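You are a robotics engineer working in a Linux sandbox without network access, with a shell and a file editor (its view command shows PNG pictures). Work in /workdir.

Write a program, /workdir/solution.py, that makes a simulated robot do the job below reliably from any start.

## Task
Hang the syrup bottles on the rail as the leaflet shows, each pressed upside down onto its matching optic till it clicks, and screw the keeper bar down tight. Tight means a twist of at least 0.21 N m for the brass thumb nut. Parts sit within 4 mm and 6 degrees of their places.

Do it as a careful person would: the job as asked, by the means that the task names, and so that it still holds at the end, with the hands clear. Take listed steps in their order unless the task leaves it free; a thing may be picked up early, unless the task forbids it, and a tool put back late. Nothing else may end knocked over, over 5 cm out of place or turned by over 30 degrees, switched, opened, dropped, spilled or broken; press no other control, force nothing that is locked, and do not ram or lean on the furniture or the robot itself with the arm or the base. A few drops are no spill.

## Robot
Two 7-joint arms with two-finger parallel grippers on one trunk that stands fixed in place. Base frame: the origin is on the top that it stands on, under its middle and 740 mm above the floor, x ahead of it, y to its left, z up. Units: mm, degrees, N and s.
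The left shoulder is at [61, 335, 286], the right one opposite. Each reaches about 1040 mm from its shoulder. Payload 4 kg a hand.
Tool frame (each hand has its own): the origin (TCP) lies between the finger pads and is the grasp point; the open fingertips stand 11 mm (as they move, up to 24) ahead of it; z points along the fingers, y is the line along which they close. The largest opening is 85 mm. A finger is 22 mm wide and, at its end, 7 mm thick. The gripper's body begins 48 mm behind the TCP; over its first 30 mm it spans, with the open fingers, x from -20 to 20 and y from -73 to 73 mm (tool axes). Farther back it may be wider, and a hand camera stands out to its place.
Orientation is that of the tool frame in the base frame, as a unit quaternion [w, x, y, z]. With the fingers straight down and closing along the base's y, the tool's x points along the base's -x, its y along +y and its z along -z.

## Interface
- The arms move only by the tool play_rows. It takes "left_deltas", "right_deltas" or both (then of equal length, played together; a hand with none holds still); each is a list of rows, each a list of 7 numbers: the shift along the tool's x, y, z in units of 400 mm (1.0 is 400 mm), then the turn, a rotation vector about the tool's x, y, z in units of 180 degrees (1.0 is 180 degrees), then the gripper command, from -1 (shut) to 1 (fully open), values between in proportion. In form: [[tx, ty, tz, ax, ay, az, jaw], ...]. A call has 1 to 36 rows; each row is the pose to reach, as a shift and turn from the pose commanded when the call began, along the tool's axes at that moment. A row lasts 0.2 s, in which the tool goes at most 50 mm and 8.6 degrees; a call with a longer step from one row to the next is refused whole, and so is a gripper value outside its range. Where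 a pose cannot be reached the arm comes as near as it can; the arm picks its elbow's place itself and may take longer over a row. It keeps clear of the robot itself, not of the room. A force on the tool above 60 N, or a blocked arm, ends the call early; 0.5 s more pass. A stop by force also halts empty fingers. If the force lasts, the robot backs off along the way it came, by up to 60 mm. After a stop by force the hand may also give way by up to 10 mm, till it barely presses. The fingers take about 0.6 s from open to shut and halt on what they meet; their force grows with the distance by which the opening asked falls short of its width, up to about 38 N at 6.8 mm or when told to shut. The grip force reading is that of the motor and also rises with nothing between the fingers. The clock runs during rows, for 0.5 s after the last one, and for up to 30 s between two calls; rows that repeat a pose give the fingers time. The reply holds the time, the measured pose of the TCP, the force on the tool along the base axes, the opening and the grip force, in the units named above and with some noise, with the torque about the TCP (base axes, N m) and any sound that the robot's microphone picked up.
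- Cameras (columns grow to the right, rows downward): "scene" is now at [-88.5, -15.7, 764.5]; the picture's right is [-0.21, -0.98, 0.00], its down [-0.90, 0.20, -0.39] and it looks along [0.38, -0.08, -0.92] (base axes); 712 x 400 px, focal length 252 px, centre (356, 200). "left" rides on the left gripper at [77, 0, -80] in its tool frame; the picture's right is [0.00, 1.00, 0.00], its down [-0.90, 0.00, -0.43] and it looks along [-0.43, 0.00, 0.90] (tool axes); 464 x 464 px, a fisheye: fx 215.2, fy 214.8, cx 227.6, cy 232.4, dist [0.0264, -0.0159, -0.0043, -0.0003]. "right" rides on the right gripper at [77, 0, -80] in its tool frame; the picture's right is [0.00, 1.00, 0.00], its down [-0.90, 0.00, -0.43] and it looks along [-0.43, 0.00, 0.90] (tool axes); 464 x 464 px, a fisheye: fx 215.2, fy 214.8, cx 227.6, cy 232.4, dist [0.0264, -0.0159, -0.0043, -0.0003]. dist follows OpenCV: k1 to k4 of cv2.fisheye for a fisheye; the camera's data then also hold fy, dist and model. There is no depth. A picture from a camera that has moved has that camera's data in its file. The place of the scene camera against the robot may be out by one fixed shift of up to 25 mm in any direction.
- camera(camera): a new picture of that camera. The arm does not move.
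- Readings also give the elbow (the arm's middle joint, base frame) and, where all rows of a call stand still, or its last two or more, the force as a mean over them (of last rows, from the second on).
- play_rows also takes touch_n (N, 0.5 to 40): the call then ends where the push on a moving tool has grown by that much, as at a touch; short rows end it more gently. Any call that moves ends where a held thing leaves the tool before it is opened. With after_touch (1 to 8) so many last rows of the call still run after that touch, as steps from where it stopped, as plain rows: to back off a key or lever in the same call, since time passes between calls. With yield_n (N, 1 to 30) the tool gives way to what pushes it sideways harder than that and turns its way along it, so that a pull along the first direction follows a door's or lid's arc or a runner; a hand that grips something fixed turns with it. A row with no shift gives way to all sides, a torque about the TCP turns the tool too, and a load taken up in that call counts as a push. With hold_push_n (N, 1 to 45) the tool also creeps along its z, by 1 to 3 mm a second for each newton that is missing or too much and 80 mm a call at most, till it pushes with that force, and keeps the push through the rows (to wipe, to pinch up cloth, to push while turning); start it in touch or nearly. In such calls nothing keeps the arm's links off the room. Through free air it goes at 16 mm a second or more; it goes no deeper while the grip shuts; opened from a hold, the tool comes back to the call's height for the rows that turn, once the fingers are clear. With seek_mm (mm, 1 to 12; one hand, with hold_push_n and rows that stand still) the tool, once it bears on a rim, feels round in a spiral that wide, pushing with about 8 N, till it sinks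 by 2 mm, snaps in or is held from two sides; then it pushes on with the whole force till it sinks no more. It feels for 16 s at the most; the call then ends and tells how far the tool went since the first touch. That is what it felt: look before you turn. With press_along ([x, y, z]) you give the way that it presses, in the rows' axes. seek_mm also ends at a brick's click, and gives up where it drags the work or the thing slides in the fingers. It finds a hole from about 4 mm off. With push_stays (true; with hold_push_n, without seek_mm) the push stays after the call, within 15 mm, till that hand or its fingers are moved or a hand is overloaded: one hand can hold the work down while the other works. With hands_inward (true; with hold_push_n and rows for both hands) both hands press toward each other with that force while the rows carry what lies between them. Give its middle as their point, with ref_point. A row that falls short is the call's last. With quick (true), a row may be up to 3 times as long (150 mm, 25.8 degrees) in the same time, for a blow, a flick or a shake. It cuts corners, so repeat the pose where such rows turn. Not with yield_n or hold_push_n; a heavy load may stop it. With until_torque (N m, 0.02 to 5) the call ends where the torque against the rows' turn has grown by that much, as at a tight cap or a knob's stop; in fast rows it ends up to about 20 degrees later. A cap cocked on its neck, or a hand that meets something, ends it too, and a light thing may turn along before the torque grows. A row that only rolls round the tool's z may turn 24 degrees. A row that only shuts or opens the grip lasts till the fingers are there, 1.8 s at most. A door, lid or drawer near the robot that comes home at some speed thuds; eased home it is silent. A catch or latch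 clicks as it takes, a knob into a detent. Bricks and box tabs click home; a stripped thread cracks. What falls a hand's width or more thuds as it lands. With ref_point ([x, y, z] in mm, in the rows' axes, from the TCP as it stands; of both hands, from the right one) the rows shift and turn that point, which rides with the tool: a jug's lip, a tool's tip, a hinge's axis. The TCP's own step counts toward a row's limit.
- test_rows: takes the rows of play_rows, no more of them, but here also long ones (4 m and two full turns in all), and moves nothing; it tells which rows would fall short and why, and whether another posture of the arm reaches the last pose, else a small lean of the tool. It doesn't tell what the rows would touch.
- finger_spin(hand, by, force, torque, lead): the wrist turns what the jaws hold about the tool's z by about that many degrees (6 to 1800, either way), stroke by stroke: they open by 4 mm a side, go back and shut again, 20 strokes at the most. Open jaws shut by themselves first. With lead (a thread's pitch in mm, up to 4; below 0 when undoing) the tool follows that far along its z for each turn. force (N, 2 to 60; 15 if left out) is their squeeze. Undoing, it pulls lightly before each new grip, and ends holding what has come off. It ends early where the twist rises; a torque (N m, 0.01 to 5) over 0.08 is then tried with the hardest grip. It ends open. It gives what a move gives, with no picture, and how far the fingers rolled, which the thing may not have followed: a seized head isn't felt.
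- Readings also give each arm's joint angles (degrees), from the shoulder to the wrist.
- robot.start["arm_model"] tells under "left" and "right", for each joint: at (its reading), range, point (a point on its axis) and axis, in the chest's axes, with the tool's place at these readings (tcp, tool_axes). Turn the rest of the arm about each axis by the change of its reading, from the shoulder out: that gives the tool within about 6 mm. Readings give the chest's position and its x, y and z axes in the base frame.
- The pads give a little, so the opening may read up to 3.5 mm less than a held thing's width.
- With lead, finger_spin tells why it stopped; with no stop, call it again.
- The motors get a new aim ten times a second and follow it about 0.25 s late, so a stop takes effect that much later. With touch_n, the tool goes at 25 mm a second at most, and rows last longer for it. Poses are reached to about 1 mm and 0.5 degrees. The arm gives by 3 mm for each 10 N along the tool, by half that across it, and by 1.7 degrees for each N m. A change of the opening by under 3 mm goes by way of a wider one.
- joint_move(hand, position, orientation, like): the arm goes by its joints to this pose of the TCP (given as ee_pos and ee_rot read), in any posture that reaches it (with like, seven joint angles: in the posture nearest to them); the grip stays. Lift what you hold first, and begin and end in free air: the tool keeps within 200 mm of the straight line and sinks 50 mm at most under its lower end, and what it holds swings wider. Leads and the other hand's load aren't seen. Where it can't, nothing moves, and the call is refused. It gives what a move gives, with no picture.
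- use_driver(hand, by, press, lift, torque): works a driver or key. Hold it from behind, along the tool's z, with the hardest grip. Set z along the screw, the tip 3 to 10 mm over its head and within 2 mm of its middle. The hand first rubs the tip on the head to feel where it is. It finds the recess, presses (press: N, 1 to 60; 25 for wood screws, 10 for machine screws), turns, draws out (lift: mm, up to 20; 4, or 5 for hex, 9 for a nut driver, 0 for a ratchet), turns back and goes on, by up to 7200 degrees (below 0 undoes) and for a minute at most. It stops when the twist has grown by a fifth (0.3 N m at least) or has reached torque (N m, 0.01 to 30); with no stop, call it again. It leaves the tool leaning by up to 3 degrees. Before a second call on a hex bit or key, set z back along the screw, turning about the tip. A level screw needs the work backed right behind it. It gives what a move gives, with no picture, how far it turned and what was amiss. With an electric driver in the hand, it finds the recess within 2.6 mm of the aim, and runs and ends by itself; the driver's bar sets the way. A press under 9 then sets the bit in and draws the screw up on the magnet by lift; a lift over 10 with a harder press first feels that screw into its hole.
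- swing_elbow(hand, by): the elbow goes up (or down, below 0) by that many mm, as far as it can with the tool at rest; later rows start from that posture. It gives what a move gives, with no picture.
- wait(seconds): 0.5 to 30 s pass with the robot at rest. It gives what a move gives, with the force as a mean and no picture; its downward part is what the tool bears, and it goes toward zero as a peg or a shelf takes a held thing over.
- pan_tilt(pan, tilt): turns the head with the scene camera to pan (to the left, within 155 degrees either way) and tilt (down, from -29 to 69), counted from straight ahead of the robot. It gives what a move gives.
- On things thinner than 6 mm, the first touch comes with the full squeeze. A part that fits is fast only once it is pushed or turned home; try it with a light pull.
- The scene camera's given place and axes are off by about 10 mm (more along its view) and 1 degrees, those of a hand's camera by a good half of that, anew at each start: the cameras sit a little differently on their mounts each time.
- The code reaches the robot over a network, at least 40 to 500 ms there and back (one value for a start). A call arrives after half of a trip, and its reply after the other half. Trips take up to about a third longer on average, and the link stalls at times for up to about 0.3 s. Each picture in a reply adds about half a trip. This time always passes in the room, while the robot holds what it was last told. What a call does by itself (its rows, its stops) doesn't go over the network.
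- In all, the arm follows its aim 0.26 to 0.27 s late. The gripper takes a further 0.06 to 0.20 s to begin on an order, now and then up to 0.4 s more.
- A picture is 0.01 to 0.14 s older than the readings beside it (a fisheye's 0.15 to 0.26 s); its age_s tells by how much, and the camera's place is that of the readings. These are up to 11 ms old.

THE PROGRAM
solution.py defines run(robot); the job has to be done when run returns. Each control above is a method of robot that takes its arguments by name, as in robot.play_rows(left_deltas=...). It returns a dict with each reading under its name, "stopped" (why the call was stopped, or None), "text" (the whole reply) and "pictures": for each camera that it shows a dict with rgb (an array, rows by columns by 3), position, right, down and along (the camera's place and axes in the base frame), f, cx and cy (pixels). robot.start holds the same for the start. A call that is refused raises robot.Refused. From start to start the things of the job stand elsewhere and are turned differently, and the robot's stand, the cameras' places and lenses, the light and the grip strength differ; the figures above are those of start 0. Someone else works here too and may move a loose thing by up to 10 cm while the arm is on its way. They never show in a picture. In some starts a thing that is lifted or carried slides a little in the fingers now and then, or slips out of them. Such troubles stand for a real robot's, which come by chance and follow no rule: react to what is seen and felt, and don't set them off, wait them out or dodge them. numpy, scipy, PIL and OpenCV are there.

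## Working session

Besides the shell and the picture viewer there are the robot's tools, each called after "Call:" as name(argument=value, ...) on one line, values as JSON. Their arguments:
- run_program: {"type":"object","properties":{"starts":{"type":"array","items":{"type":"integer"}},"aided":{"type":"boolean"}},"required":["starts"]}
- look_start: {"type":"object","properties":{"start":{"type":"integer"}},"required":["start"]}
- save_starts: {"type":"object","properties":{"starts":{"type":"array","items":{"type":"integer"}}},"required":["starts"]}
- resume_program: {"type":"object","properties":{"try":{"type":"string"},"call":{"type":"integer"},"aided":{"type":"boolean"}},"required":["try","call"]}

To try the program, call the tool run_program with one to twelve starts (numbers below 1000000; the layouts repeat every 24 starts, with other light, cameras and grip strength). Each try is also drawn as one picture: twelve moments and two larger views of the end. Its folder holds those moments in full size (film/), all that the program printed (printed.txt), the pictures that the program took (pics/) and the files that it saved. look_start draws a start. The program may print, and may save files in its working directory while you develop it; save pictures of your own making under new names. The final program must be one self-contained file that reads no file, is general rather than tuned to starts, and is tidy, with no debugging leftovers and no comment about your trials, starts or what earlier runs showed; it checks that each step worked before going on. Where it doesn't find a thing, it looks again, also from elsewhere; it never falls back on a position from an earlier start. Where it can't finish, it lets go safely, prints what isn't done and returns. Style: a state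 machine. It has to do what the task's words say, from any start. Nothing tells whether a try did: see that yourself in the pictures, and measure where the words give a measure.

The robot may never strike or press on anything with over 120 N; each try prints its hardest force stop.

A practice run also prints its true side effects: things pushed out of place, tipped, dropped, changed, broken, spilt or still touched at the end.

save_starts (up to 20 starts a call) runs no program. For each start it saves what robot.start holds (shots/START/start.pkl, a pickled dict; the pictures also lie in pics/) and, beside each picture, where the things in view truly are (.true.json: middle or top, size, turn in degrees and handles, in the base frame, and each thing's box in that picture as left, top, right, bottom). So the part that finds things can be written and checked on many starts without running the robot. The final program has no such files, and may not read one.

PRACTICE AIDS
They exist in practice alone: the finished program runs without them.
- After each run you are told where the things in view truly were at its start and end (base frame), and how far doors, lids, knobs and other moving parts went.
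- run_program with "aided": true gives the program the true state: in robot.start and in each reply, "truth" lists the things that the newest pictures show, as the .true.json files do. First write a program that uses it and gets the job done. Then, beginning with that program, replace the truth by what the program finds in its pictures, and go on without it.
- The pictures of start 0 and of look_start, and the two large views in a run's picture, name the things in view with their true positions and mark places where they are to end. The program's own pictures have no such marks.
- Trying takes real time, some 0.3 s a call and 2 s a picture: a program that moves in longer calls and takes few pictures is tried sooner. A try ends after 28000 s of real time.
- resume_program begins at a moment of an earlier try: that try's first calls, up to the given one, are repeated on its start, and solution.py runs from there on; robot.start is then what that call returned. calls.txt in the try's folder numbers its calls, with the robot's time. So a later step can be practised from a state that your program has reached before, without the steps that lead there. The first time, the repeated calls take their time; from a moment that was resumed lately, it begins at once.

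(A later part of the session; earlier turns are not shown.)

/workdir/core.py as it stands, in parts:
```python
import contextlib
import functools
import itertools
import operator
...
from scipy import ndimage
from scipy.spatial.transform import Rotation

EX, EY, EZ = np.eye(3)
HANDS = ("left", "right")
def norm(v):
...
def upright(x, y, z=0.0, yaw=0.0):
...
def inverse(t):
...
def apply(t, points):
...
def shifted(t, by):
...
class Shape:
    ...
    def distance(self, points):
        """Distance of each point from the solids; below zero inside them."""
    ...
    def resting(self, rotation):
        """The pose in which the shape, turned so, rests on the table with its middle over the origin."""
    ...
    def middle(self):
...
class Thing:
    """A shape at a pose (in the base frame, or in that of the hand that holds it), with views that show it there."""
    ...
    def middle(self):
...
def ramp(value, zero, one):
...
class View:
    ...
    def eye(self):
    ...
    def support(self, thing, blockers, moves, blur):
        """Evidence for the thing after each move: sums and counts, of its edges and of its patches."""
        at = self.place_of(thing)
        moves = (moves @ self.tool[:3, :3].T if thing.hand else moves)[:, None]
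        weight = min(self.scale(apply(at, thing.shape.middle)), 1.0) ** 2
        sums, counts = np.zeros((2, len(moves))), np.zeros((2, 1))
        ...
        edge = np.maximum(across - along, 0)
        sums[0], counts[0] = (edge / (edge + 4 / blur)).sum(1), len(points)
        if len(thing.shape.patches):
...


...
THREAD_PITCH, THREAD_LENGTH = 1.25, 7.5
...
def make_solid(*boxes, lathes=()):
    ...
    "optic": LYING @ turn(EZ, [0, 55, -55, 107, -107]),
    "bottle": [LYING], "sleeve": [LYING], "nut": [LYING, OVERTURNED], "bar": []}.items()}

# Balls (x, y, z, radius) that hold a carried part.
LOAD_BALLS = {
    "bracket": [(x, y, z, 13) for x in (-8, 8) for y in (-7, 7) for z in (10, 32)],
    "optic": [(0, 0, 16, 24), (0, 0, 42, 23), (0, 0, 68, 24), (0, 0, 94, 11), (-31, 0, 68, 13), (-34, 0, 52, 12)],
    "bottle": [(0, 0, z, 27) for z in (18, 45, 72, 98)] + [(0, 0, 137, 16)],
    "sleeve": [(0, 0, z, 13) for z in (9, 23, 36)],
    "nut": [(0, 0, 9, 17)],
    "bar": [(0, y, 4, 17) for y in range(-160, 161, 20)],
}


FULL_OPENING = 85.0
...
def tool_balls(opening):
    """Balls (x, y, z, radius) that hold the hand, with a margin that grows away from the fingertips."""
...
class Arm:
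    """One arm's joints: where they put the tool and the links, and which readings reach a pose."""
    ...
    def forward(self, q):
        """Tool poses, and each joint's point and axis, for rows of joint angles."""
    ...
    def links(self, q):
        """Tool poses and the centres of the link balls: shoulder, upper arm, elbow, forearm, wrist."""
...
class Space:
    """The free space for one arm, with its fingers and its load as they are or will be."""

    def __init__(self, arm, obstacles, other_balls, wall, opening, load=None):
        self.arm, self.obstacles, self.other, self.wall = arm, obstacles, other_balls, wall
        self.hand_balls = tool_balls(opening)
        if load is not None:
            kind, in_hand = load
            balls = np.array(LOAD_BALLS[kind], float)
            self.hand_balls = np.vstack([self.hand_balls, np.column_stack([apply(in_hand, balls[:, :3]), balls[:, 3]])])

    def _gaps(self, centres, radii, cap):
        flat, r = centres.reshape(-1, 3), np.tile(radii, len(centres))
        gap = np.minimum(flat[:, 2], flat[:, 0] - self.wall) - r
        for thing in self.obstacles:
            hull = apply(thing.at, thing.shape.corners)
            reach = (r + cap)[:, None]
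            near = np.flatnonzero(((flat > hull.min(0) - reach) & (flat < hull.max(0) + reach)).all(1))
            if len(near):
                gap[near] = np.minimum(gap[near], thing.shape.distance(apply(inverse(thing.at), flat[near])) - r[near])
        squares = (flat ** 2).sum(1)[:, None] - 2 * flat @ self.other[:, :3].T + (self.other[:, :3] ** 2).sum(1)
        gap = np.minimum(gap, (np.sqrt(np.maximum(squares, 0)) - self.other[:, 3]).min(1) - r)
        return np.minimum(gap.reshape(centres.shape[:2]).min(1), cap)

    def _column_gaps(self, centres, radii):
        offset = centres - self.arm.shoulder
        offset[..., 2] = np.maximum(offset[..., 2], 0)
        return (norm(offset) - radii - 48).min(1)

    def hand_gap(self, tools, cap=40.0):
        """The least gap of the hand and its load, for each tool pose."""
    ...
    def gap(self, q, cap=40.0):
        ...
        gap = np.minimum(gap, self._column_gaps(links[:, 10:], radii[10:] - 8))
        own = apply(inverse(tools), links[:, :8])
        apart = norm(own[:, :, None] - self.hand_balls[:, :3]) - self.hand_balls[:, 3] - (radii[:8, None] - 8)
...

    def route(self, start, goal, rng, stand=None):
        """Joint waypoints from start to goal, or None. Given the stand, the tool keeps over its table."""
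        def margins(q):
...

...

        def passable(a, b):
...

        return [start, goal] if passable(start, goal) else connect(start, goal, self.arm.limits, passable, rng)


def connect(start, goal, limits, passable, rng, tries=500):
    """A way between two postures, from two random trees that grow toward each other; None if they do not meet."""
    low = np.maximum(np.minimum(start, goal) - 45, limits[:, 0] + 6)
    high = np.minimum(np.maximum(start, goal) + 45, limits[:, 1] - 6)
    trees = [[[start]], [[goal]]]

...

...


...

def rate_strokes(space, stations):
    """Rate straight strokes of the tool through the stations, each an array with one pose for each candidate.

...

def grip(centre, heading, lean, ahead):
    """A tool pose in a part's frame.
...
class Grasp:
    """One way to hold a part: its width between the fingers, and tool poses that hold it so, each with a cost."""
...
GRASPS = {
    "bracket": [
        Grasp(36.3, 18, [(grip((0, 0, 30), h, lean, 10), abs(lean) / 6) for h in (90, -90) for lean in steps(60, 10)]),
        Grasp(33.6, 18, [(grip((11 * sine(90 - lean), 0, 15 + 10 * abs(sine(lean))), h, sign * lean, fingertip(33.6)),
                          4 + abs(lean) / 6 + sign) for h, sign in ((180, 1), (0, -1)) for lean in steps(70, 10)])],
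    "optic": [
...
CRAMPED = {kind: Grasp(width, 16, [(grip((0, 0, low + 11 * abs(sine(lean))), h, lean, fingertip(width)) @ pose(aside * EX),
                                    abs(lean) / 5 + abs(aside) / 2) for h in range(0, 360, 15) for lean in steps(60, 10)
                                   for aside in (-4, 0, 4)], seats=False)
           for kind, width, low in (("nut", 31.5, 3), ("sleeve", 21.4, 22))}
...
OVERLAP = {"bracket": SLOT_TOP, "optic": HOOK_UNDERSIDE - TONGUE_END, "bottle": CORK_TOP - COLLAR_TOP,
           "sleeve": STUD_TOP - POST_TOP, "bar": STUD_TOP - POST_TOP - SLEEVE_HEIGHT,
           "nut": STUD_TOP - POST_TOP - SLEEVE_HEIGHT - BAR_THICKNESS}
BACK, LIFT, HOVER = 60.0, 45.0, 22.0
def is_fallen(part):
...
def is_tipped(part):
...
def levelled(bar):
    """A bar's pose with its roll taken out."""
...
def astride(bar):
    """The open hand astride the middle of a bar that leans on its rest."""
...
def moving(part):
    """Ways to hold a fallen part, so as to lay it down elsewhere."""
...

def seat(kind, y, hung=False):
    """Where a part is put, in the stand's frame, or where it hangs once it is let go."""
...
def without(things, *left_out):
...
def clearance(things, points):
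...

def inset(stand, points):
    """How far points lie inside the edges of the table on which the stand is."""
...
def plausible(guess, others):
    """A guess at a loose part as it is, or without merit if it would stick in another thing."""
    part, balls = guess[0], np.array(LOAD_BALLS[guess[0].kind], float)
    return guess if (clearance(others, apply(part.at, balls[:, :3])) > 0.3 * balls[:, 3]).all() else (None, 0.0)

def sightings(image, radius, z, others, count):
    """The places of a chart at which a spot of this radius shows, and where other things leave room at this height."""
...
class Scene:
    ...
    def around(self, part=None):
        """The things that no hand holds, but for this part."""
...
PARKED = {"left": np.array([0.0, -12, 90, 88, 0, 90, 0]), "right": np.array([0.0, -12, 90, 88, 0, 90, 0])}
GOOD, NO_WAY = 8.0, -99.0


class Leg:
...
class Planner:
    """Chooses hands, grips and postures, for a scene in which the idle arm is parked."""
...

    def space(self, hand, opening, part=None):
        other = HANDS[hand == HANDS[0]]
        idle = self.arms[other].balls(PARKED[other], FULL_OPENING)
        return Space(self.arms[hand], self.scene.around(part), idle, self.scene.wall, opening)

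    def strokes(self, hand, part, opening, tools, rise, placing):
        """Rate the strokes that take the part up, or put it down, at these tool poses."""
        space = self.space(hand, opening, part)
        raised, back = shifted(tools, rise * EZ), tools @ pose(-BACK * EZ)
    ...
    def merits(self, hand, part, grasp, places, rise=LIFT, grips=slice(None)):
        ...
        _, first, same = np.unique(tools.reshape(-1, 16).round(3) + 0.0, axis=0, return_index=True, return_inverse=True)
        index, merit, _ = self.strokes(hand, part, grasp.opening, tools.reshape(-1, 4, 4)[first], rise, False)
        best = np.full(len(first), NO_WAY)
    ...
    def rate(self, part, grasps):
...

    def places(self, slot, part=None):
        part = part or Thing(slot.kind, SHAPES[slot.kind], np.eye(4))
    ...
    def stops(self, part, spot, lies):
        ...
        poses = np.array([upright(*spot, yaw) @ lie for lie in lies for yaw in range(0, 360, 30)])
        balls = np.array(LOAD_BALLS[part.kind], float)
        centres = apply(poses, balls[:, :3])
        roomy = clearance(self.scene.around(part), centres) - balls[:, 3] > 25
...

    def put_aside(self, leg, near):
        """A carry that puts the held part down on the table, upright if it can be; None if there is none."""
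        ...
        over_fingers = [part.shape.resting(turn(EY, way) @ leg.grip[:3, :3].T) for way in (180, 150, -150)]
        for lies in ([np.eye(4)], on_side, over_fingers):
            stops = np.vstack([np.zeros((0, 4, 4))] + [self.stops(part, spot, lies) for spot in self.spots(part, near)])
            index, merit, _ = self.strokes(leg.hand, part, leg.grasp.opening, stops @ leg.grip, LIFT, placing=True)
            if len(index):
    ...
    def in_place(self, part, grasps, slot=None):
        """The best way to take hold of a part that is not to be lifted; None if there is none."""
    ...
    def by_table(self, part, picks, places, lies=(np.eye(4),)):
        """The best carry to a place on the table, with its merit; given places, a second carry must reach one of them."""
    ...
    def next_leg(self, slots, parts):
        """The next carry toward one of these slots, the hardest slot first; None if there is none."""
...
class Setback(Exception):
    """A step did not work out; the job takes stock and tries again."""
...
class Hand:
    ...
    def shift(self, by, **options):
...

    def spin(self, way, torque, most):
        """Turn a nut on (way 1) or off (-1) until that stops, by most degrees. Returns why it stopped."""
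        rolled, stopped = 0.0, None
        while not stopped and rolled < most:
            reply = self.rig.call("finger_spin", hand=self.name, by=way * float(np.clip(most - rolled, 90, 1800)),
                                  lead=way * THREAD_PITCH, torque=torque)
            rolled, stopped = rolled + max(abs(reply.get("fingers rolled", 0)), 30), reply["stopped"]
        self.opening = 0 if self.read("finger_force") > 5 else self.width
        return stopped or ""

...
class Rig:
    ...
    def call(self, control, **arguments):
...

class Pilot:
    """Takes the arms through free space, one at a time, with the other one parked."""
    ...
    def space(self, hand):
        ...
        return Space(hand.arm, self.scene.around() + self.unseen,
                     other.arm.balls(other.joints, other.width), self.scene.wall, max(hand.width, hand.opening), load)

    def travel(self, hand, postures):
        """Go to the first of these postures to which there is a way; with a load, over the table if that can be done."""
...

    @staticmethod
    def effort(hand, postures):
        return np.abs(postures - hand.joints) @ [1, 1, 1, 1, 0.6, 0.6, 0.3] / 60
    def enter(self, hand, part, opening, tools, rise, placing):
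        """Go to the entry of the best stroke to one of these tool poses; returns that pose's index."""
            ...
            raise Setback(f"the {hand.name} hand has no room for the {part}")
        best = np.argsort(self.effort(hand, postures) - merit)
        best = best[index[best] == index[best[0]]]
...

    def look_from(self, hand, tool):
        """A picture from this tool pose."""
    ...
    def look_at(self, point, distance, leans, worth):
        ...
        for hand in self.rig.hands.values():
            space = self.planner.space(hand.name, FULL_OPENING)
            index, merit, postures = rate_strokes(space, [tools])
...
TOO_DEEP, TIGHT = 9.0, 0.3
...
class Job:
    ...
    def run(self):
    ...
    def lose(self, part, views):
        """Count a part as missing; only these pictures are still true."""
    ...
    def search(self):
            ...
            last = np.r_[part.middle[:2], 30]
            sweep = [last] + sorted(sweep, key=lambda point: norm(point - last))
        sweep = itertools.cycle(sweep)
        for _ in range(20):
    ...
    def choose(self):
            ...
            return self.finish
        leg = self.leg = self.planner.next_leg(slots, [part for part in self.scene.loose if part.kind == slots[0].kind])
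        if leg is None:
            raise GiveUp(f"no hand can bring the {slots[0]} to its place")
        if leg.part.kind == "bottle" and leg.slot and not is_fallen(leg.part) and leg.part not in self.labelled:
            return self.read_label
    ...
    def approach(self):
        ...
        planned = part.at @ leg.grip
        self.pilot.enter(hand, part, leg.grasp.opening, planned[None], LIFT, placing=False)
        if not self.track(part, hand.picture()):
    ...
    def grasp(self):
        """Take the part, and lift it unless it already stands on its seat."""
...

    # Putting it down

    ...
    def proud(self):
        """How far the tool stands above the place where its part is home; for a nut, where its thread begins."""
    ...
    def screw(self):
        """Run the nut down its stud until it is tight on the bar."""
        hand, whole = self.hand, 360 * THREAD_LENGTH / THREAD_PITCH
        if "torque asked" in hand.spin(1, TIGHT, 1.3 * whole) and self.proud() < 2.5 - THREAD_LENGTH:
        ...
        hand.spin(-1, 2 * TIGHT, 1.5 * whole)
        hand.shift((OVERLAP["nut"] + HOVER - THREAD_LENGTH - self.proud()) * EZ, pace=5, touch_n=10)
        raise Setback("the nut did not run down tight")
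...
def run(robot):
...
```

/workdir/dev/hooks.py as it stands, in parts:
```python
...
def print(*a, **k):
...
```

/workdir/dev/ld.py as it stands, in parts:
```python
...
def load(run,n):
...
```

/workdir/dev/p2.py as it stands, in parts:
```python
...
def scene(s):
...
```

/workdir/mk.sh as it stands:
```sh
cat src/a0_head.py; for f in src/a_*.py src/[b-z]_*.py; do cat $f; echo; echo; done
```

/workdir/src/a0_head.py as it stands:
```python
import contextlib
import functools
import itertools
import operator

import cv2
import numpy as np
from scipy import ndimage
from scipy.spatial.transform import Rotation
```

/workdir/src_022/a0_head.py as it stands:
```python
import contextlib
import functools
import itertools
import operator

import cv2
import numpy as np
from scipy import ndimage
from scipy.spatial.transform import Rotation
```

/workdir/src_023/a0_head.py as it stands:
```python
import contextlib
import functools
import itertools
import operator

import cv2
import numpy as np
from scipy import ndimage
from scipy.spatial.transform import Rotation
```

```bash
cd /workdir && ./lg 023_start75 40 108 200 | grep -A40 "^approach" | head -60; echo ======; ./lg 023_start76 40 330 200 | grep -B14 -A8 "did not go home"; ./lg 023_start76 40 500 200 | grep -B6 -A8 "is not where"; echo =====; ./lg 023_start94 40 330 200 | grep -B5 -A8 "met something"
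```

```text
approach #65 t=158 bracket right middle bracket z [-6.4 -0. -7.7]
 #70 pic right
 follow_part bracket 0.72 change [0. 0. 0. 0. -0. 0.1]
 #72 {touch_n: 5} pos [116.5 -516.8 37.9] F [0.1 -0.1 0.7] w 52.3 
carry #74 t=177
 #80 pic right
PRINT Trouble: the bracket has slid in the fingers.
retry #80 t=189
 #82 pic right
carry #82 t=191
 #85 pic right
 sight: move [0.3 0. -56.1] seat off [-0. 0. 0.] in hand [0.6 0. -0. -0. 0.2 -0.] home [188.7 -240. 83.1]
 #88 pic right
 sight: move [-0.2 0.2 -43.6] seat off [-0. 0. 0.] in hand [0.2 0. -0.3 -0. 0.1 -0.] home [188.9 -240. 82.9]
 #94 {touch_n: 4} pos [187.6 -240.3 104.7] F [-3.3 0.9 0.5] w 34.0 | 7 : TOUCH |
 #95 {push: 15} pos [187.6 -240.1 102.1] F [-1.9 1.9 12.9] w 34.0 
 proud 19.2 off [-1.3 -0.1] tool [-15.9 0.1 -10.8]
 #96 {push: 15} pos [187.5 -240.1 101.] F [-2.8 0.5 12.9] w 34.0 
 proud 18.1 off [-1.4 -0.1] tool [-15.1 0.1 -10.]
 #97 {push: 15} pos [186.8 -240. 99.6] F [-3.2 0.8 13.4] w 34.0 
 proud 16.7 off [-2.1 -0.] tool [-14.5 0. -8.6]
 #98 {touch_n: 25} pos [189.3 -239.8 134.3] F [0. 0.4 0.] w 34.0 
PRINT Trouble: the bracket did not go home.
retry #98 t=222
 #100 pic right
carry #100 t=223
 #103 pic right
 sight: move [-0.4 0. -56.1] seat off [0. 0. 0.] in hand [0.6 0. -0.4 -0. 0.2 -0.] home [188.3 -239.8 83.]
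 #106 pic right
PRINT Trouble: the fingers no longer hold the bracket.
PRINT The bracket has left the fingers.
 #108 {touch_n: 8} pos [236.8 -240.9 163.9] F [-0.4 0.7 -0.2] w 55.9 
======
 #112 {touch_n: 5} pos [343.5 -432.2 37.9] F [0.2 0.7 0.] w 54.4 
carry #114 t=238
 #121 pic right
 sight: move [-0.3 -0. -56.3] seat off [0. 0. 0.] in hand [-0.6 0. 0.6 -0. 0.1 0.] home [107.4 -171.3 83.7]
 #124 pic right
 sight: move [1.1 0.7 -42.9] seat off [0. 0. 0.] in hand [-0.9 0. 0.6 -0. 0.1 0.] home [107.4 -171.2 83.9]
 #132 {touch_n: 4} pos [106.9 -171. 88.8] F [-0.4 -0.4 1.2] w 36.8 | 13 : TOUCH |
 #133 {push: 15} pos [107. -170.9 88.4] F [-0.1 -0.8 12.5] w 36.8 
 proud 4.5 off [-0.4 0.3] tool [2.7 0.4 -3.6]
 #134 {push: 15} pos [106.9 -171.1 88.1] F [0.1 -1. 15.7] w 36.8 
 proud 4.2 off [-0.5 0.1] tool [2.6 0.5 -3.3]
 #135 {push: 15} pos [107.3 -171. 87.3] F [0.2 -0.3 15.8] w 36.8 
 proud 3.4 off [-0.1 0.2] tool [2.1 0.1 -2.7]
 #136 {touch_n: 25} pos [108.2 -170.1 136.1] F [0.1 -0.4 -0.2] w 36.8 
PRINT Trouble: the bracket did not go home.
retry #136 t=281
 #138 pic right
carry #138 t=282
 #141 pic right
 sight: move [-0.2 -0.2 -55.9] seat off [0. 0. 0.] in hand [-1. 0. 0.9 -0. 0.1 0.] home [107.8 -171.5 84.2]
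 #144 pic right
 sight: move [0.3 -0.8 -43.2] seat off [0. 0. 0.] in hand [-1. 0. 1. -0. 0.1 0.] home [107.5 -171.4 84.4]
 #152 {touch_n: 4} pos [107.2 -172.1 87.7] F [0.9 0.7 1.2] w 36.8 | 13 : TOUCH |
 #271 pic left
 #273 {touch_n: 3} pos [260.1 342.7 149.] F [-0.6 0.8 -2.] w 26.2 | 10 : TOUCH |
 #277 pic left
 follow_part red bottle 0.26 change [-0.7 8.7 0. 0. 0. 0.]
 label red bottle -58.0 0.00
 find red bottle 0.61 [243.4 313.1 76.] z [0. 0. 10.]
PRINT The red bottle is not where it was.
 label red bottle -58.0 0.00
 find red bottle 0.66 [243.8 313.9 76.] z [0. 0. 10.]
 #282 pic left
 label red bottle 7.6 0.11
 find red bottle 0.67 [244.2 316.3 76.] z [0. 0. 10.]
read_label #282 t=544
 #285 pic left
 follow_part red bottle 0.63 change [-1.1 0.2 0. 0. 0. 0.]
=====
 seated 0.85
approach #96 t=209 bracket left right bracket z [-0. -5. -8.7]
 #101 pic left
 follow_part bracket 0.77 change [-0.2 -0. 0. 0. -0. 0.3]
 #103 {touch_n: 5} pos [155.7 -382. 65.1] F [0.6 0.4 0.4] w 54.2  left hand out of reach, approached as far as the arm can: row 1 (row 1: the arm would meet the robots body; short by 10.0 mm and 0.0 d
PRINT Trouble: the fingers met something on their way to the bracket.
 #104 {touch_n: 8} pos [178.3 -361.5 116.7] F [1.3 -0.3 0.2] w 54.2 
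approach #104 t=228 bracket right None z [3.2 5.6 -7.7]
 #112 pic right
 follow_part bracket 0.72 change [-1.2 1.2 0. 0. 0. -1.8]
 #114 {touch_n: 5} pos [155.3 -413. 38.] F [0.7 0.8 0.8] w 51.8 
carry #116 t=254
 #120 pic right
 #122 {touch_n: 3} pos [128.2 -500.9 38.6] F [-0.2 -0.8 0.3] w 34.3 | 11 : TOUCH |
```

```bash
cd /workdir && cat dev/ed.py dev/p2.py dev/p3.py dev/p4.py; cat src/a_math.py | grep -n "^def "; sed -n 1,135p src/b_shape.py | grep -n "def "
```

```text
def sub(f,a,b,n=1):
    f='src/'+f+'.py' if '/' not in f else f
    s=open(f).read(); assert s.count(a)>=1,(f,a); open(f,'w').write(s.replace(a,b) if n==0 else s.replace(a,b,n))
def cut(f,a,b,new):
    f='src/'+f+'.py' if '/' not in f else f
    s=open(f).read(); i=s.index(a); j=s.index(b,i) if b else len(s); open(f,'w').write(s[:i]+new+s[j:])
from core import *
from dev.p1 import world
import pickle,time,sys,os
def scene(s):
    S=Scene(); f=f'dev/scenes/{s}.pkl'; W=world(s)
    if os.path.exists(f): fx=[Thing(k,SHAPES[k],at,c) for k,at,c in pickle.load(open(f,'rb')) if k in('stand','leaflet')]
    else:
        xy={22:(180,-40)}.get(s,(180,-240)); fx=[Thing('stand',SHAPES['stand'],upright(*xy))]
        fx.append(Thing('leaflet',SHAPES['leaflet'],upright(60,-615 if s!=22 else -450,6.8,10 if s!=22 else 0)@pose((-60*(s==22),0,0),turn(EY,-30))))
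    S.set_stand(fx[0],{'green':88.,'yellow':0.,'red':-88.}); S.fixtures+=fx[1:]+[Thing('rest',SHAPES['rest'],fx[0].at@upright(220,0))]
    for w in W:
        if w.kind not in('optic','bottle'): w.colour=None
    S.parts=W; return S
def desc(leg):
    g=leg.goal@leg.grip; z=g[:3,2]
    return f"{leg.part.kind[:3]}{'' if not leg.slot else int(leg.slot.y)}{'~' if not leg.slot else ''}{leg.hand[0].upper()}{leg.merit[0]:.0f}/{leg.merit[1]:.0f}"
def play(s):
    d=pickle.load(open(f'shots/{s}/start.pkl','rb')); S=scene(s); P=Planner(S,{h:Arm(h,d) for h in HANDS}); out=[]; t0=time.time()
    while S.next_slots and len(out)<30:
        slots=S.next_slots; parts=[p for p in S.loose if p.kind==slots[0].kind]
        leg=P.next_leg(slots,parts)
        if leg is None:
            sl=slots[0]; out.append(f'FAIL:{sl}'); sl.part=[p for p in parts if p.colour==sl.colour][0]; sl.part.at=S.seat(sl); continue
        out.append(desc(leg)); leg.part.at=leg.goal
        if leg.slot: leg.slot.part=leg.part
    print(s,f'{time.time()-t0:.0f}s',' '.join(out),flush=True)
if __name__=='__main__':
    for s in map(int,sys.argv[1:]): play(s)
# fallen parts: can the planner right them?
from dev.p2 import *
def desc(leg):
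    z=leg.goal[:3,2]; return f"{leg.hand[0].upper()}{'*' if leg.slot else '~'}{z[2]:+.0f}"
def trial(s,kind,rng):
    d=pickle.load(open(f'shots/{s}/start.pkl','rb')); S=scene(s); P=Planner(S,{h:Arm(h,d) for h in HANDS})
    while S.next_slots[0].kind!=kind:
        sl=S.next_slots[0]; sl.part=[p for p in S.loose if (p.kind,p.colour)==(sl.kind,sl.colour)][0]; sl.part.at=S.seat(sl,True)
    part=rng.choice([p for p in S.loose if p.kind==kind]); k=rng.integers(len(LIES[kind]))
    while True:
        xy=apply(S.stand.at,(rng.uniform(-100,270),rng.uniform(-450,450),0))
        part.at=upright(*xy[:2],0,rng.uniform(0,360))@LIES[kind][k]; b=np.array(LOAD_BALLS[kind],float)
        gap=(clearance(S.around(part),apply(part.at,b[:,:3]))-b[:,3]).min()
        if gap>-2 and S.free_ground[int((xy[0]+200)/4),int((xy[1]+900)/4)]: break
    t0=time.process_time(); out=[]; m0=part.middle
    while len(out)<6:
        leg=P.next_leg(S.next_slots,[part])
        if leg is None: out.append('FAIL'); break
        out.append(desc(leg)); part.at=leg.goal
        if not is_fallen(part): break
    print(s,kind,k,apply(inverse(S.stand.at),m0)[:2].round(),'gap %.0f'%gap,' '.join(out),'%.0fs'%(time.process_time()-t0),flush=True)
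if __name__=='__main__':
    rng=np.random.default_rng(int(sys.argv[1]))
    for kind in sys.argv[3:]:
        for i in range(int(sys.argv[2])): trial(int(rng.choice([0,1,2,3,5,6,7,8,10,11,15,20])),kind,rng)
from dev.ld import *
import sys
def state(run,n):
    d=pickle.load(open(f'runs/{run}/state_{n}.pkl','rb')); S=Scene()
    T=[Thing(k,SHAPES[k],at,c) for k,at,c in d['things']]
    S.set_stand(T[0],{'green':88.0,'yellow':0.0,'red':-88.0})
    S.fixtures+=[t for t in T if t.kind in('leaflet','rest')]; S.parts=[t for t in T if t.kind not in('stand','leaflet','rest')]
    keys={(k,y):i for k,y,_,i in d['slots']}; S.slots=[s for s in S.slots if (s.kind,s.y) in keys]
    for s in S.slots: s.part=None if keys[s.kind,s.y] is None else S.parts[keys[s.kind,s.y]]
    st=pickle.load(open(f'shots/{int(run.split("start")[1])%24}/start.pkl','rb'))
    return S,Planner(S,{h:Arm(h,st) for h in HANDS})
if __name__=='__main__':
    S,P=state('022_start13',495)
    for t in S.things[4:]: print(t,t.middle.round(),end='; ')
    p=[p for p in S.loose if p.kind=='bottle'][0]; print()
    for g in [righting(p)[0],*moving(p)]:
        print(g.width,len(g.grips),{h:(m>NO_WAY).sum() for (h,_),m in P.rate(p,[g]).items()}, 'hand gaps',P.space('left',g.opening,p).hand_gap(p.at@g.grips).max())
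    print(P.spots(p,p.middle))
    print({k[0]:m.max() for k,m in P.places(S.next_slots[0],p).items()})
5:def norm(v):
9:def unit(v):
14:def wrap(angle, period=360.0):
18:def turn(axis, degrees):
25:def pose(position=(0, 0, 0), rotation=np.eye(3)):
32:def upright(x, y, z=0.0, yaw=0.0):
36:def inverse(t):
40:def apply(t, points):
45:def shifted(t, by):
51:def twist(v):
56:def untwist(t):
60:def between(a, b, share):
65:def yaw_of(t):
69:def angle_between(a, b):
4:    def __init__(self, spacing=2.0):
10:    def _count(self, length):
13:    def _add(self, points, tangents):
17:    def line(self, a, b):
22:    def loop(self, *corners):
26:    def ring(self, radius, z, at=(0, 0), arc=(-180, 180)):
33:    def box(self, x, y, z, edges="xyz"):
40:    def lathe(self, profile, at=(0, 0), outline=True):
49:    def paint(self, tone, xs, ys, zs):
54:    def paint_round(self, tone, radius, zs, angles=range(0, 360, 30)):
58:    def edges(self, eye):
70:    def hides(self, points, eye, grow=-0.3):
93:    def distance(self, points):
108:    def lowest(self, at):
115:    def resting(self, rotation):
121:    def corners(self):
130:    def middle(self):
134:    def radius(self):
```

```bash
cd /workdir && cat > dev/e1.py <<'E'
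from dev.ed import *
sub('a0_head','import contextlib\n','import contextlib\nimport copy\n')
# closed and open fingers
sub('f_plan','wall, opening, load=None):','wall, openings, load=None):')
sub('f_plan','self.hand_balls = tool_balls(opening)','self.hand_balls = np.unique(np.vstack([tool_balls(opening) for opening in openings]), axis=0)')
sub('l_planner','def space(self, hand, opening, part=None):','def space(self, hand, openings, part=None):')
sub('l_planner','self.scene.wall, opening)','self.scene.wall, openings)')
sub('l_planner','def strokes(self, hand, part, opening, tools, rise, placing):','def strokes(self, hand, part, grasp, tools, rise, placing):')
sub('l_planner','space = self.space(hand, opening, part)','space = self.space(hand, (grasp.width, grasp.opening), part)')
sub('l_planner','self.strokes(hand, part, grasp.opening,','self.strokes(hand, part, grasp,')
sub('l_planner','self.strokes(leg.hand, part, leg.grasp.opening,','self.strokes(leg.hand, part, leg.grasp,')
sub('n_pilot','max(hand.width, hand.opening), load)','[max(hand.width, hand.opening)], load)')
sub('n_pilot','self.planner.space(hand.name, FULL_OPENING)','self.planner.space(hand.name, [FULL_OPENING])')
cut('g_grasp','    "optic": [\n        Grasp(41.4','    "bottle": [\n','''    "optic": [
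        Grasp(41.4, 18, [(grip((0, 0, 58), h + turned, lean, 5), abs(lean) / 8 + abs(turned) / 5 + extra)
                         for h, extra in ((180, 0), (0, 2)) for turned in steps(30, 10) for lean in steps(60, 15)
                         if abs(turned) + abs(lean) / 2 < 33]),
        Grasp(41.4, 18, [(grip((0, 0, 58), h + turned, lean, 5), abs(lean) / 8 + abs(turned) / 8)
                         for h in (180, 0) for turned in (-45, -25, 25, 45) for lean in steps(60, 15)], seats=False)],
''')
# held parts need enough edge in sight
sub('c_view','(edge / (edge + 4 / blur)).sum(1), len(points)','(edge / (edge + 4 / blur)).sum(1), max(len(points), 60 * bool(thing.hand))')
# routes
cut('f_plan','        return [start, goal] if passable','def connect(','''        def risk(a, b):
            q = a[..., None, :] + (b - a)[..., None, :] * np.linspace(0, 1, 7)[:, None]
            points = self.arm.forward(q.reshape(-1, 7))[0][:, :3, 3].reshape(*q.shape[:-1], 3)
            weight = 1 + points[..., 2] / 100 + 3 * ramp(inset(stand, points), 220, 80)
            lengths = norm(np.diff(points, axis=-2)) + norm(b - a)[..., None] / 5
            return (lengths * (weight[..., 1:] + weight[..., :-1])).sum(-1)

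        limits = self.arm.limits + [6, -6]
        path = [start, goal] if passable(start, goal) else connect(start, goal, limits, passable, rng)
        return improved(path, risk, limits, passable, rng) if path and stand else path


''')
sub('f_plan','''limits[:, 0] + 6)
    high = np.minimum(np.maximum(start, goal) + 45, limits[:, 1] - 6)''','''limits[:, 0])
    high = np.minimum(np.maximum(start, goal) + 45, limits[:, 1])''')
sub('f_plan','Given the stand, the tool keeps over its table.','Given the stand, the tool keeps low over its table.')
sub('f_plan','def rate_strokes(','''def improved(path, cost, limits, passable, rng, sweeps=30):
    """A way whose corners have been nudged so that it costs less."""
    pieces = [np.linspace(a, b, int(norm(b - a) / 60) + 2)[:-1] for a, b in zip(path, path[1:])]
    path = np.vstack([*pieces, path[-1]])
    for size, i in itertools.product(np.geomspace(20, 3, sweeps), range(1, len(path) - 1)):
        before, after = path[i - 1], path[i + 1]
        trials = path[i] + rng.uniform(0, 0.6, (60, 1)) * ((before + after) / 2 - path[i])
        trials = np.vstack([path[i], np.clip(trials + rng.normal(0, size, (60, 7)) * rng.random((60, 1)), *limits.T)])
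        costs = cost(before, trials) + cost(trials, after)
        better = np.argsort(costs)[:(costs < costs[0]).sum()]
        for trial in trials[better[::len(better) // 4 + 1]]:
            if passable(before, trial) and passable(trial, after):
                path[i] = trial
                break
    return list(path)


def rate_strokes(''')
# pilot
cut('n_pilot','    @staticmethod\n    def effort','    def look_from(','''    def enter(self, leg, tools, rise, placing, onward=None):
        """Go to the entry of the best stroke to one of these tool poses, and return that pose's index.

        Given the merits and postures of the strokes that may come next, a short way there counts too.
        """
        hand = self.rig.hands[leg.hand]
        index, merit, postures = self.planner.strokes(leg.hand, leg.part, leg.grasp, tools, rise, placing)
        if not len(index):
            raise Setback(f"the {hand.name} hand has no room for the {leg.part}")
        cost = (3 if placing else 1) * effort(hand.joints, postures) - merit
        if onward and len(onward[0]):
            cost += (3 * effort(postures[:, None], onward[1]) - onward[0]).min(1)
        best = np.argsort(cost)
        best = best[index[best] == index[best[0]]]
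        self.travel(hand, postures[best])
        return index[best[0]]

    def go_to_take(self, leg):
        _, *onward = self.planner.strokes(leg.hand, leg.part, leg.grasp, self.planner.aims(leg) @ leg.grip, leg.rise, True)
        self.enter(leg, (leg.part.at @ leg.grip)[None], LIFT, False, onward)

    def go_to_put(self, leg):
        goals = self.planner.aims(leg)
        leg.goal = goals[self.enter(leg, goals @ leg.grip, leg.rise, True)]

''')
sub('n_pilot','self.effort(hand, postures)','effort(hand.joints, postures)',0)
sub('n_pilot','class Pilot:','''def effort(start, goal):
    """How much it takes to go from one posture to another."""
    return np.abs(goal - start) @ [1, 1, 1, 1, 0.6, 0.6, 0.3] / 60


class Pilot:''')
sub('l_planner','    def places(self, slot, part=None):','''    def aims(self, leg):
        return self.goals(leg.slot) if leg.slot else leg.goal[None]

    def places(self, slot, part=None):''')
sub('p_job','self.pilot.enter(hand, part, leg.grasp.opening, planned[None], LIFT, placing=False)','self.pilot.go_to_take(leg)')
cut('p_job','        leg = self.leg\n        goals = self.planner.goals','    # Putting it down','''        self.pilot.go_to_put(self.leg)
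        return self.align if self.leg.slot else self.set_down

''')
# put aside, last resort
sub('l_planner','for lies in ([np.eye(4)], on_side, over_fingers):','for lies in ([np.eye(4)], on_side, over_fingers, shifted(np.array(over_fingers), 25 * EZ)):')
# make room
open('src/l_planner.py','a').write('''
    def supposing(self, absent=(), present=()):
        """A planner for the scene without some of its parts, or with more things in it."""
        planner = copy.copy(self)
        planner.scene = copy.copy(self.scene)
        planner.scene.parts, planner.scene.fixtures = without(self.scene.parts, *absent), [*self.scene.fixtures, *present]
        return planner

    def make_room(self, part):
        """A carry that takes away a loose neighbour that keeps the hands off this part; None if there is none."""
        def choice(*absent):
            return sum((merits > NO_WAY).sum() for merits in self.supposing(absent).rate(part, holds(part)).values())

        gaps = {other: load_gaps(part, part.at, [other]).min() for other in without(self.scene.loose, part)}
        near = [other for other in sorted(gaps, key=gaps.get) if gaps[other] < 110]
        if choice(*near) <= choice():
            return None
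        planner = self.supposing(present=[Thing("kept clear", KEPT_CLEAR, upright(*part.middle[:2]))])
        for other in sorted(near, key=choice, reverse=True):
            if is_tipped(other):
                leg = self.in_place(other, [astride(other)])
            else:
                lie = other.shape.resting(other.at[:3, :3]) if is_fallen(other) else np.eye(4)
                _, leg = planner.by_table(other, self.rate(other, holds(other)), {}, [lie])
            if leg:
                return leg
        return None
''')
sub('l_planner','GOOD, NO_WAY = 8.0, -99.0\n','GOOD, NO_WAY = 8.0, -99.0\nKEPT_CLEAR = make_solid(((-90, 90), (-90, 90), (-5, 0)))\n')
cut('l_planner','        balls = np.array(LOAD_BALLS[part.kind], float)\n        centres','    def put_aside','''        inside = inset(self.scene.stand, apply(poses, LOAD_BALLS[part.kind][:, :3])) > 60
        return poses[(inside & (load_gaps(part, poses, self.scene.around(part)) > 25)).all(1)]

''')
sub('i_find','def inset(stand','''def load_gaps(part, poses, things):
    """How far each of the balls that hold a part keeps from these things, with the part at these poses."""
    balls = LOAD_BALLS[part.kind]
    return clearance(things, apply(poses, balls[:, :3])) - balls[:, 3]


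def inset(stand''')
cut('i_find','    part, balls = guess[0], np.array','def sightings','''    part = guess[0]
    return guess if (load_gaps(part, part.at, others) > -0.7 * LOAD_BALLS[part.kind][:, 3]).all() else (None, 0.0)


''')
sub('f_plan','balls = np.array(LOAD_BALLS[kind], float)','balls = LOAD_BALLS[kind]')
sub('d_parts','LOAD_BALLS = {\n','LOAD_BALLS = {kind: np.array(balls, float) for kind, balls in {\n')
sub('d_parts','''for y in range(-160, 161, 20)],
}''','''for y in range(-160, 161, 20)]}.items()}''')
sub('g_grasp','def seat(kind','''def holds(part):
    """All ways to take hold of a part as it stands or lies."""
    return list(moving(part)) if is_fallen(part) else GRASPS[part.kind] + [CRAMPED.get(part.kind)] * (part.kind in CRAMPED)


def seat(kind''')
cut('p_job','        leg = self.leg = self.planner.next_leg','        if leg.part.kind == "bottle" and leg.slot','''        parts = [part for part in self.scene.loose if part.kind == slots[0].kind]
        leg = self.planner.next_leg(slots, parts) or next(filter(None, map(self.planner.make_room, parts)), None)
        self.leg = leg
        if leg is None:
            self.empty_places.append(parts[-1].middle)
            self.lose(parts[-1], [])
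            raise Setback(f"no hand can bring the {parts[-1]} to its place")
''')
# seats first
sub('p_job','''            sweep = [last] + sorted(sweep, key=lambda point: norm(point - last))
''','''            over_seats = [apply(place, part.shape.middle) for place in seats if norm((place[:3, 3] - last)[:2]) < 60]
            sweep = [*over_seats, last, *sorted(sweep, key=lambda point: norm(point - last))]
''')
# nut
cut('p_job','        hand, whole = self.hand','        hand.shift((OVERLAP["nut"]','''        hand, way = self.hand, self.proud() + THREAD_LENGTH
        gone, stopped = hand.spin(1, TIGHT, 2 * THREAD_LENGTH)
        if "torque asked" in stopped and gone > way - 2.5:
            return self.seated
        hand.spin(-1, 2 * TIGHT, min(gone + THREAD_LENGTH - way, THREAD_LENGTH) + THREAD_PITCH)
''')
cut('m_rig','    def spin(self','        self.opening = 0 if self.read','''    def spin(self, way, torque, most):
        """Turn a nut on (way 1) or off (-1), by most mm of its thread. Returns how far it went, and why it stopped."""
        gone, stopped = 0.0, None
        while not stopped and gone < most:
            by = float(np.clip(360 * (most - gone) / THREAD_PITCH, 90, 1800))
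            reply = self.rig.call("finger_spin", hand=self.name, by=way * by, lead=way * THREAD_PITCH, torque=torque)
            gone, stopped = gone + max(abs(reply.get("fingers rolled", 0)), 30) / 360 * THREAD_PITCH, reply["stopped"]
''')
sub('m_rig','        return stopped or ""','        return gone, stopped or ""')
E
python -m dev.e1 && sh mk.sh > core.py && python dev/lint.py core.py | tail -4
cat > dev/p5.py <<'E'
# offline carries: how the load travels
from dev.p2 import *
from multiprocessing import Pool
def play(s):
    d=pickle.load(open(f'shots/{s}/start.pkl','rb')); S=scene(s); A={h:Arm(h,d) for h in HANDS}; P=Planner(S,A); out=[]; rng=np.random.default_rng(0)
    while S.next_slots and len(out)<30:
        slots=S.next_slots; parts=[p for p in S.loose if p.kind==slots[0].kind]
        for p in parts:
            if is_tipped(p): p.at=levelled(p)
        leg=P.next_leg(slots,parts)
        if leg is None: out.append('FAIL'); break
        p,h=leg.part,leg.hand; arm=A[h]
        i,m,q=P.strokes(h,p,leg.grasp,(p.at@leg.grip)[None],LIFT,True)
        i2,m2,q2=P.strokes(h,p,leg.grasp,P.aims(leg)@leg.grip,leg.rise,True)
        q0=q[((3*effort(q[:,None],q2)-m2).min(1)-m).argmin()]; q=q2[np.argsort(3*effort(q0,q2)-m2)]
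        o=HANDS[h=='left']; sp=Space(arm,S.around(p),A[o].balls(PARKED[o],85),S.wall,[leg.grasp.width],(p.kind,inverse(leg.grip))); r=[]
        for st in (S.stand,):
            t0=time.process_time(); path=None
            for g in q[:4]:
                path=sp.route(q0,g,rng,st)
                if path: break
            if not path: r.append('none %.0fs'%(time.process_time()-t0)); continue
            Q=np.vstack([np.linspace(a,b,30) for a,b in zip(path,path[1:])]); X=apply(arm.forward(Q)[0],apply(inverse(leg.grip),p.shape.middle)[None])[:,0]
            L=norm(np.diff(X,axis=0))
            r.append('n%d in%4.0f z%4.0f zmean%4.0f len%5.0f %.0fs'%(len(path),inset(S.stand,X).min(),X[:,2].max(),L@X[1:,2]/L.sum(),L.sum(),time.process_time()-t0))
        out.append(f"{s} {p.kind:8}{h[0]}{'*' if leg.slot else '~'} from {inset(S.stand,p.middle):4.0f} "+' | '.join(r)); p.at=leg.goal
        if leg.slot: leg.slot.part=p
    return '\n'.join(out)
if __name__=='__main__':
    with Pool(2) as p:
        for l in p.imap(play,map(int,sys.argv[1:])): print(l,flush=True)
E
export OMP_NUM_THREADS=1 OPENBLAS_NUM_THREADS=1; time python -m dev.p5 1 3
```

```text
undefined set()
unused []
long lines 29 max 130
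1 bracket l~ from  195 n5 in  94 z 116 zmean  80 len  485 1s
1 bracket r* from   94 n5 in  94 z 123 zmean  81 len  649 3s
1 bracket l* from  129 n4 in 129 z 123 zmean  87 len  204 2s
1 bracket r~ from  307 n11 in 109 z 158 zmean 104 len  904 7s
1 bracket l* from  153 n4 in 117 z 123 zmean 103 len  493 2s
1 optic   r* from  183 n5 in 167 z 162 zmean 122 len  425 2s
1 optic   r* from   84 n4 in  84 z 118 zmean  86 len  437 1s
1 optic   r~ from  179 n3 in 139 z  97 zmean  93 len   81 0s
1 optic   r* from  139 n4 in 139 z 118 zmean  86 len  322 1s
1 bottle  r~ from  234 n3 in 234 z 121 zmean 120 len   41 0s
1 bottle  l* from  250 n5 in 207 z 240 zmean 216 len  579 2s
1 bottle  l~ from  187 n3 in 187 z 121 zmean 117 len   94 0s
1 bottle  l* from  214 n5 in 199 z 219 zmean 141 len  429 1s
1 bottle  l~ from  333 n3 in 294 z 121 zmean 120 len   44 0s
1 bottle  l* from  294 n5 in 220 z 344 zmean 253 len  477 1s
1 sleeve  r* from  106 n4 in 106 z 320 zmean 188 len  589 2s
1 sleeve  l* from   39 n4 in  39 z 319 zmean 162 len  495 1s
1 bar     r* from   51 n4 in  51 z 301 zmean 196 len  361 2s
1 nut     r* from  168 n3 in 161 z 306 zmean 190 len  468 1s
1 nut     l* from  272 n3 in 272 z 306 zmean 210 len  339 1s
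3 bracket r* from  170 n3 in 170 z 123 zmean  90 len  175 1s
3 bracket r* from  338 n4 in 164 z 151 zmean 127 len  550 2s
3 bracket r~ from  322 n6 in 130 z 201 zmean 144 len 1028 5s
3 bracket l* from  130 n5 in 130 z 268 zmean 176 len  655 3s
3 optic   r* from   88 n5 in  88 z 118 zmean 107 len  295 2s
3 optic   r* from  210 n3 in 210 z 118 zmean 100 len  185 1s
3 optic   r* from  216 n3 in 209 z 118 zmean 113 len  254 1s
3 bottle  r~ from  210 n3 in 189 z 121 zmean 121 len   25 0s
3 bottle  l* from  189 n5 in 183 z 264 zmean 217 len  620 2s
3 bottle  r~ from  157 n4 in 157 z 121 zmean 112 len  289 1s
3 bottle  l* from  189 n5 in 184 z 219 zmean 155 len  514 2s
3 bottle  r~ from  296 n2 in 294 z 121 zmean 121 len   17 0s
3 bottle  l* from  294 n5 in 193 z 219 zmean 137 len  329 2s
3 sleeve  r* from  148 n5 in 148 z 320 zmean 211 len  697 1s
3 sleeve  l* from  172 n5 in 142 z 319 zmean 202 len  334 2s
3 bar     r* from  101 n4 in 101 z 301 zmean 194 len  322 2s
3 nut     r* from   75 n4 in  75 z 306 zmean 169 len  518 1s
3 nut     l* from   66 n3 in  66 z 306 zmean 205 len  417 1s
real	4m33.884s
user	5m14.255s
sys	2m34.229s
```

```bash
cd /workdir && export OMP_NUM_THREADS=1 OPENBLAS_NUM_THREADS=1; cat > dev/pr.py <<'E'
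from dev.p5 import *
import cProfile,pstats
cProfile.run('play(5)','/tmp/prof'); pstats.Stats('/tmp/prof').sort_stats('tottime').print_stats(12)
E
time python -m dev.pr | tail -20; sed -n 93,107p src/b_shape.py; sed -n 5,44p src/a_math.py
```

```text
         22309389 function calls (22309370 primitive calls) in 244.408 seconds

   Ordered by: internal time
   List reduced from 303 to 12 due to restriction <12>

   ncalls  tottime  percall  cumtime  percall filename:lineno(function)
    21251  131.606    0.006  188.311    0.009 /workdir/core.py:787(_gaps)
  1571949   31.210    0.000   31.210    0.000 {method 'reduce' of 'numpy.ufunc' objects}
    27137   11.815    0.000   20.612    0.001 /workdir/core.py:691(forward)
    53458    9.143    0.000   15.834    0.000 /workdir/core.py:176(distance)
     9786    5.896    0.001  200.150    0.020 /workdir/core.py:810(gap)
   512141    5.767    0.000    7.207    0.000 /workdir/core.py:51(apply)
   197199    5.654    0.000    6.976    0.000 /workdir/core.py:29(turn)
     1846    4.578    0.002   23.466    0.013 /workdir/core.py:719(follow)
    82279    4.025    0.000    4.025    0.000 {built-in method numpy._core._multiarray_umath.c_einsum}
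    81861    1.403    0.000    5.659    0.000 /workdir/core.py:16(norm)


    def distance(self, points):
        """Distance of each point from the solids; below zero inside them."""
        gaps = []
        if self.boxes:
            lo, hi = np.array(self.boxes).transpose(1, 0, 2)
            d = np.maximum(lo - points[:, None], points[:, None] - hi)
            gaps.append(norm(np.maximum(d, 0)) + np.minimum(d.max(2), 0))
        if self.cones:
            x, y, r0, z0, r1, z1 = np.array(self.cones).T
            z = points[:, 2:]
            radius = r0 + (r1 - r0) * np.clip((z - z0) / (z1 - z0), 0, 1)
            out, up = np.hypot(points[:, :1] - x, points[:, 1:2] - y) - radius, np.maximum(z0 - z, z - z1)
            gaps.append(np.hypot(np.maximum(out, 0), np.maximum(up, 0)) + np.minimum(np.maximum(out, up), 0))
        return np.hstack(gaps).min(1)

def norm(v):
    return np.sqrt(np.einsum("...i,...i", v, v))


def unit(v):
    v = np.asarray(v, float)
    return v / (norm(v)[..., None] + 1e-12)


def wrap(angle, period=360.0):
    return (angle + period / 2) % period - period / 2


def turn(axis, degrees):
    """Rotation matrices about one unit axis, for one angle or an array of them."""
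    k = np.array([[0, -axis[2], axis[1]], [axis[2], 0, -axis[0]], [-axis[1], axis[0], 0]])
    a = np.radians(np.asarray(degrees, float))[..., None, None]
    return np.eye(3) + np.sin(a) * k + (1 - np.cos(a)) * (k @ k)


def pose(position=(0, 0, 0), rotation=np.eye(3)):
    position, rotation = np.asarray(position, float), np.asarray(rotation, float)
    out = np.zeros(np.broadcast_shapes(position.shape[:-1], rotation.shape[:-2]) + (4, 4))
    out[..., :3, :3], out[..., :3, 3], out[..., 3, 3] = rotation, position, 1
    return out


def upright(x, y, z=0.0, yaw=0.0):
    return pose((x, y, z), turn(EZ, yaw))


def inverse(t):
    return np.linalg.inv(t)


def apply(t, points):
    return np.asarray(points, float) @ np.swapaxes(t[..., :3, :3], -1, -2) + (
        t[..., None, :3, 3] if t.ndim > 2 else t[:3, 3])


real	4m6.381s
user	2m55.032s
sys	1m6.933s
```

```bash
cd /workdir && export OMP_NUM_THREADS=1 OPENBLAS_NUM_THREADS=1; cat > dev/e1.py <<'E'
from dev.ed import *
cut('f_plan','    def _gaps(self','    def _column_gaps','''    def _gaps(self, centres, radii, cap):
        flat, r = centres.reshape(-1, 3), np.tile(radii, len(centres))
        low, high = (np.ascontiguousarray(flat.T) + side * (r + cap) for side in (-1, 1))
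        gap = np.minimum(flat[:, 2], flat[:, 0] - self.wall) - r

        def within(hull):
            return np.flatnonzero(((high > hull.min(0)[:, None]) & (low < hull.max(0)[:, None])).all(0))

        for thing in self.obstacles:
            near = within(apply(thing.at, thing.shape.corners))
            if len(near):
                gap[near] = np.minimum(gap[near], thing.shape.distance(apply(inverse(thing.at), flat[near])) - r[near])
        for balls in np.array_split(self.other, [7, 15]):
            near = within(np.vstack([balls[:, :3] - balls[:, 3:], balls[:, :3] + balls[:, 3:]]))
            if len(near):
                gap[near] = np.minimum(gap[near], (cdist(flat[near], balls[:, :3]) - balls[:, 3]).min(1) - r[near])
        return np.minimum(gap.reshape(centres.shape[:2]).min(1), cap)

''')
cut('f_plan','        own = apply(inverse(tools)','\n    def route','''        own = apply(inverse(tools), links[:, :8]).reshape(-1, 3)
        apart = (cdist(own, self.hand_balls[:, :3]) - self.hand_balls[:, 3]).min(1).reshape(-1, 8) - (radii[:8] - 8)
        return np.minimum(gap, apart.min(1))
''')
sub('a0_head','from scipy.spatial.transform','from scipy.spatial.distance import cdist\nfrom scipy.spatial.transform')
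E
python -m dev.e1; sh mk.sh > core.py; time python -m dev.pr | tail -20
```

```text
         25578324 function calls (25578305 primitive calls) in 100.200 seconds

   Ordered by: internal time
   List reduced from 317 to 12 due to restriction <12>

   ncalls  tottime  percall  cumtime  percall filename:lineno(function)
    53458   13.333    0.000   19.792    0.000 /workdir/core.py:177(distance)
    27137   11.549    0.000   20.411    0.001 /workdir/core.py:692(forward)
  1710175    9.180    0.000    9.180    0.000 {method 'reduce' of 'numpy.ufunc' objects}
   489401    6.641    0.000   16.078    0.000 /workdir/core.py:793(within)
   197199    5.793    0.000    7.133    0.000 /workdir/core.py:30(turn)
   512141    5.298    0.000    6.676    0.000 /workdir/core.py:52(apply)
     1846    4.410    0.002   22.611    0.012 /workdir/core.py:720(follow)
    21251    3.114    0.000   49.740    0.002 /workdir/core.py:788(_gaps)
     9786    2.634    0.000   61.762    0.006 /workdir/core.py:816(gap)
    10720    2.022    0.000    2.022    0.000 {built-in method scipy.spatial._distance_pybind.cdist_euclidean}


real	1m43.360s
user	1m31.731s
sys	0m6.478s
```

```bash
cd /workdir && export OMP_NUM_THREADS=1 OPENBLAS_NUM_THREADS=1; cat > dev/p6.py <<'E'
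# offline plans for layouts
from dev.p2 import *
from multiprocessing import Pool
def nxt(P,S):
    slots=S.next_slots; parts=[p for p in S.loose if p.kind==slots[0].kind]
    return P.next_leg(slots,parts) or next(filter(None,map(P.make_room,parts)),None)
def play(s):
    d=pickle.load(open(f'shots/{s}/start.pkl','rb')); S=scene(s); P=Planner(S,{h:Arm(h,d) for h in HANDS}); out=[]; t0=time.process_time()
    for p in S.parts:
        if is_tipped(p): p.at=levelled(p)
    while S.next_slots and len(out)<30:
        leg=nxt(P,S)
        if leg is None: out.append('FAIL'); break
        out.append(f"{leg.part.kind[:3]}{leg.hand[0].upper()}{'' if leg.slot else '~'}"); leg.part.at=leg.goal
        if leg.slot: leg.slot.part=leg.part
    return f'{s} n={len(out)} {time.process_time()-t0:.0f}s '+' '.join(out)
if __name__=='__main__':
    with Pool(2) as p:
        for l in p.imap(play,map(int,sys.argv[1:])): print(l,flush=True)
E
python -m dev.p6 $(seq 0 23) > /tmp/p6.txt 2>&1; cat /tmp/p6.txt
```

```text
Still running in the background as job /tmp/bash_jobs.1000/0d4ddb770257 (pid 2179).
```

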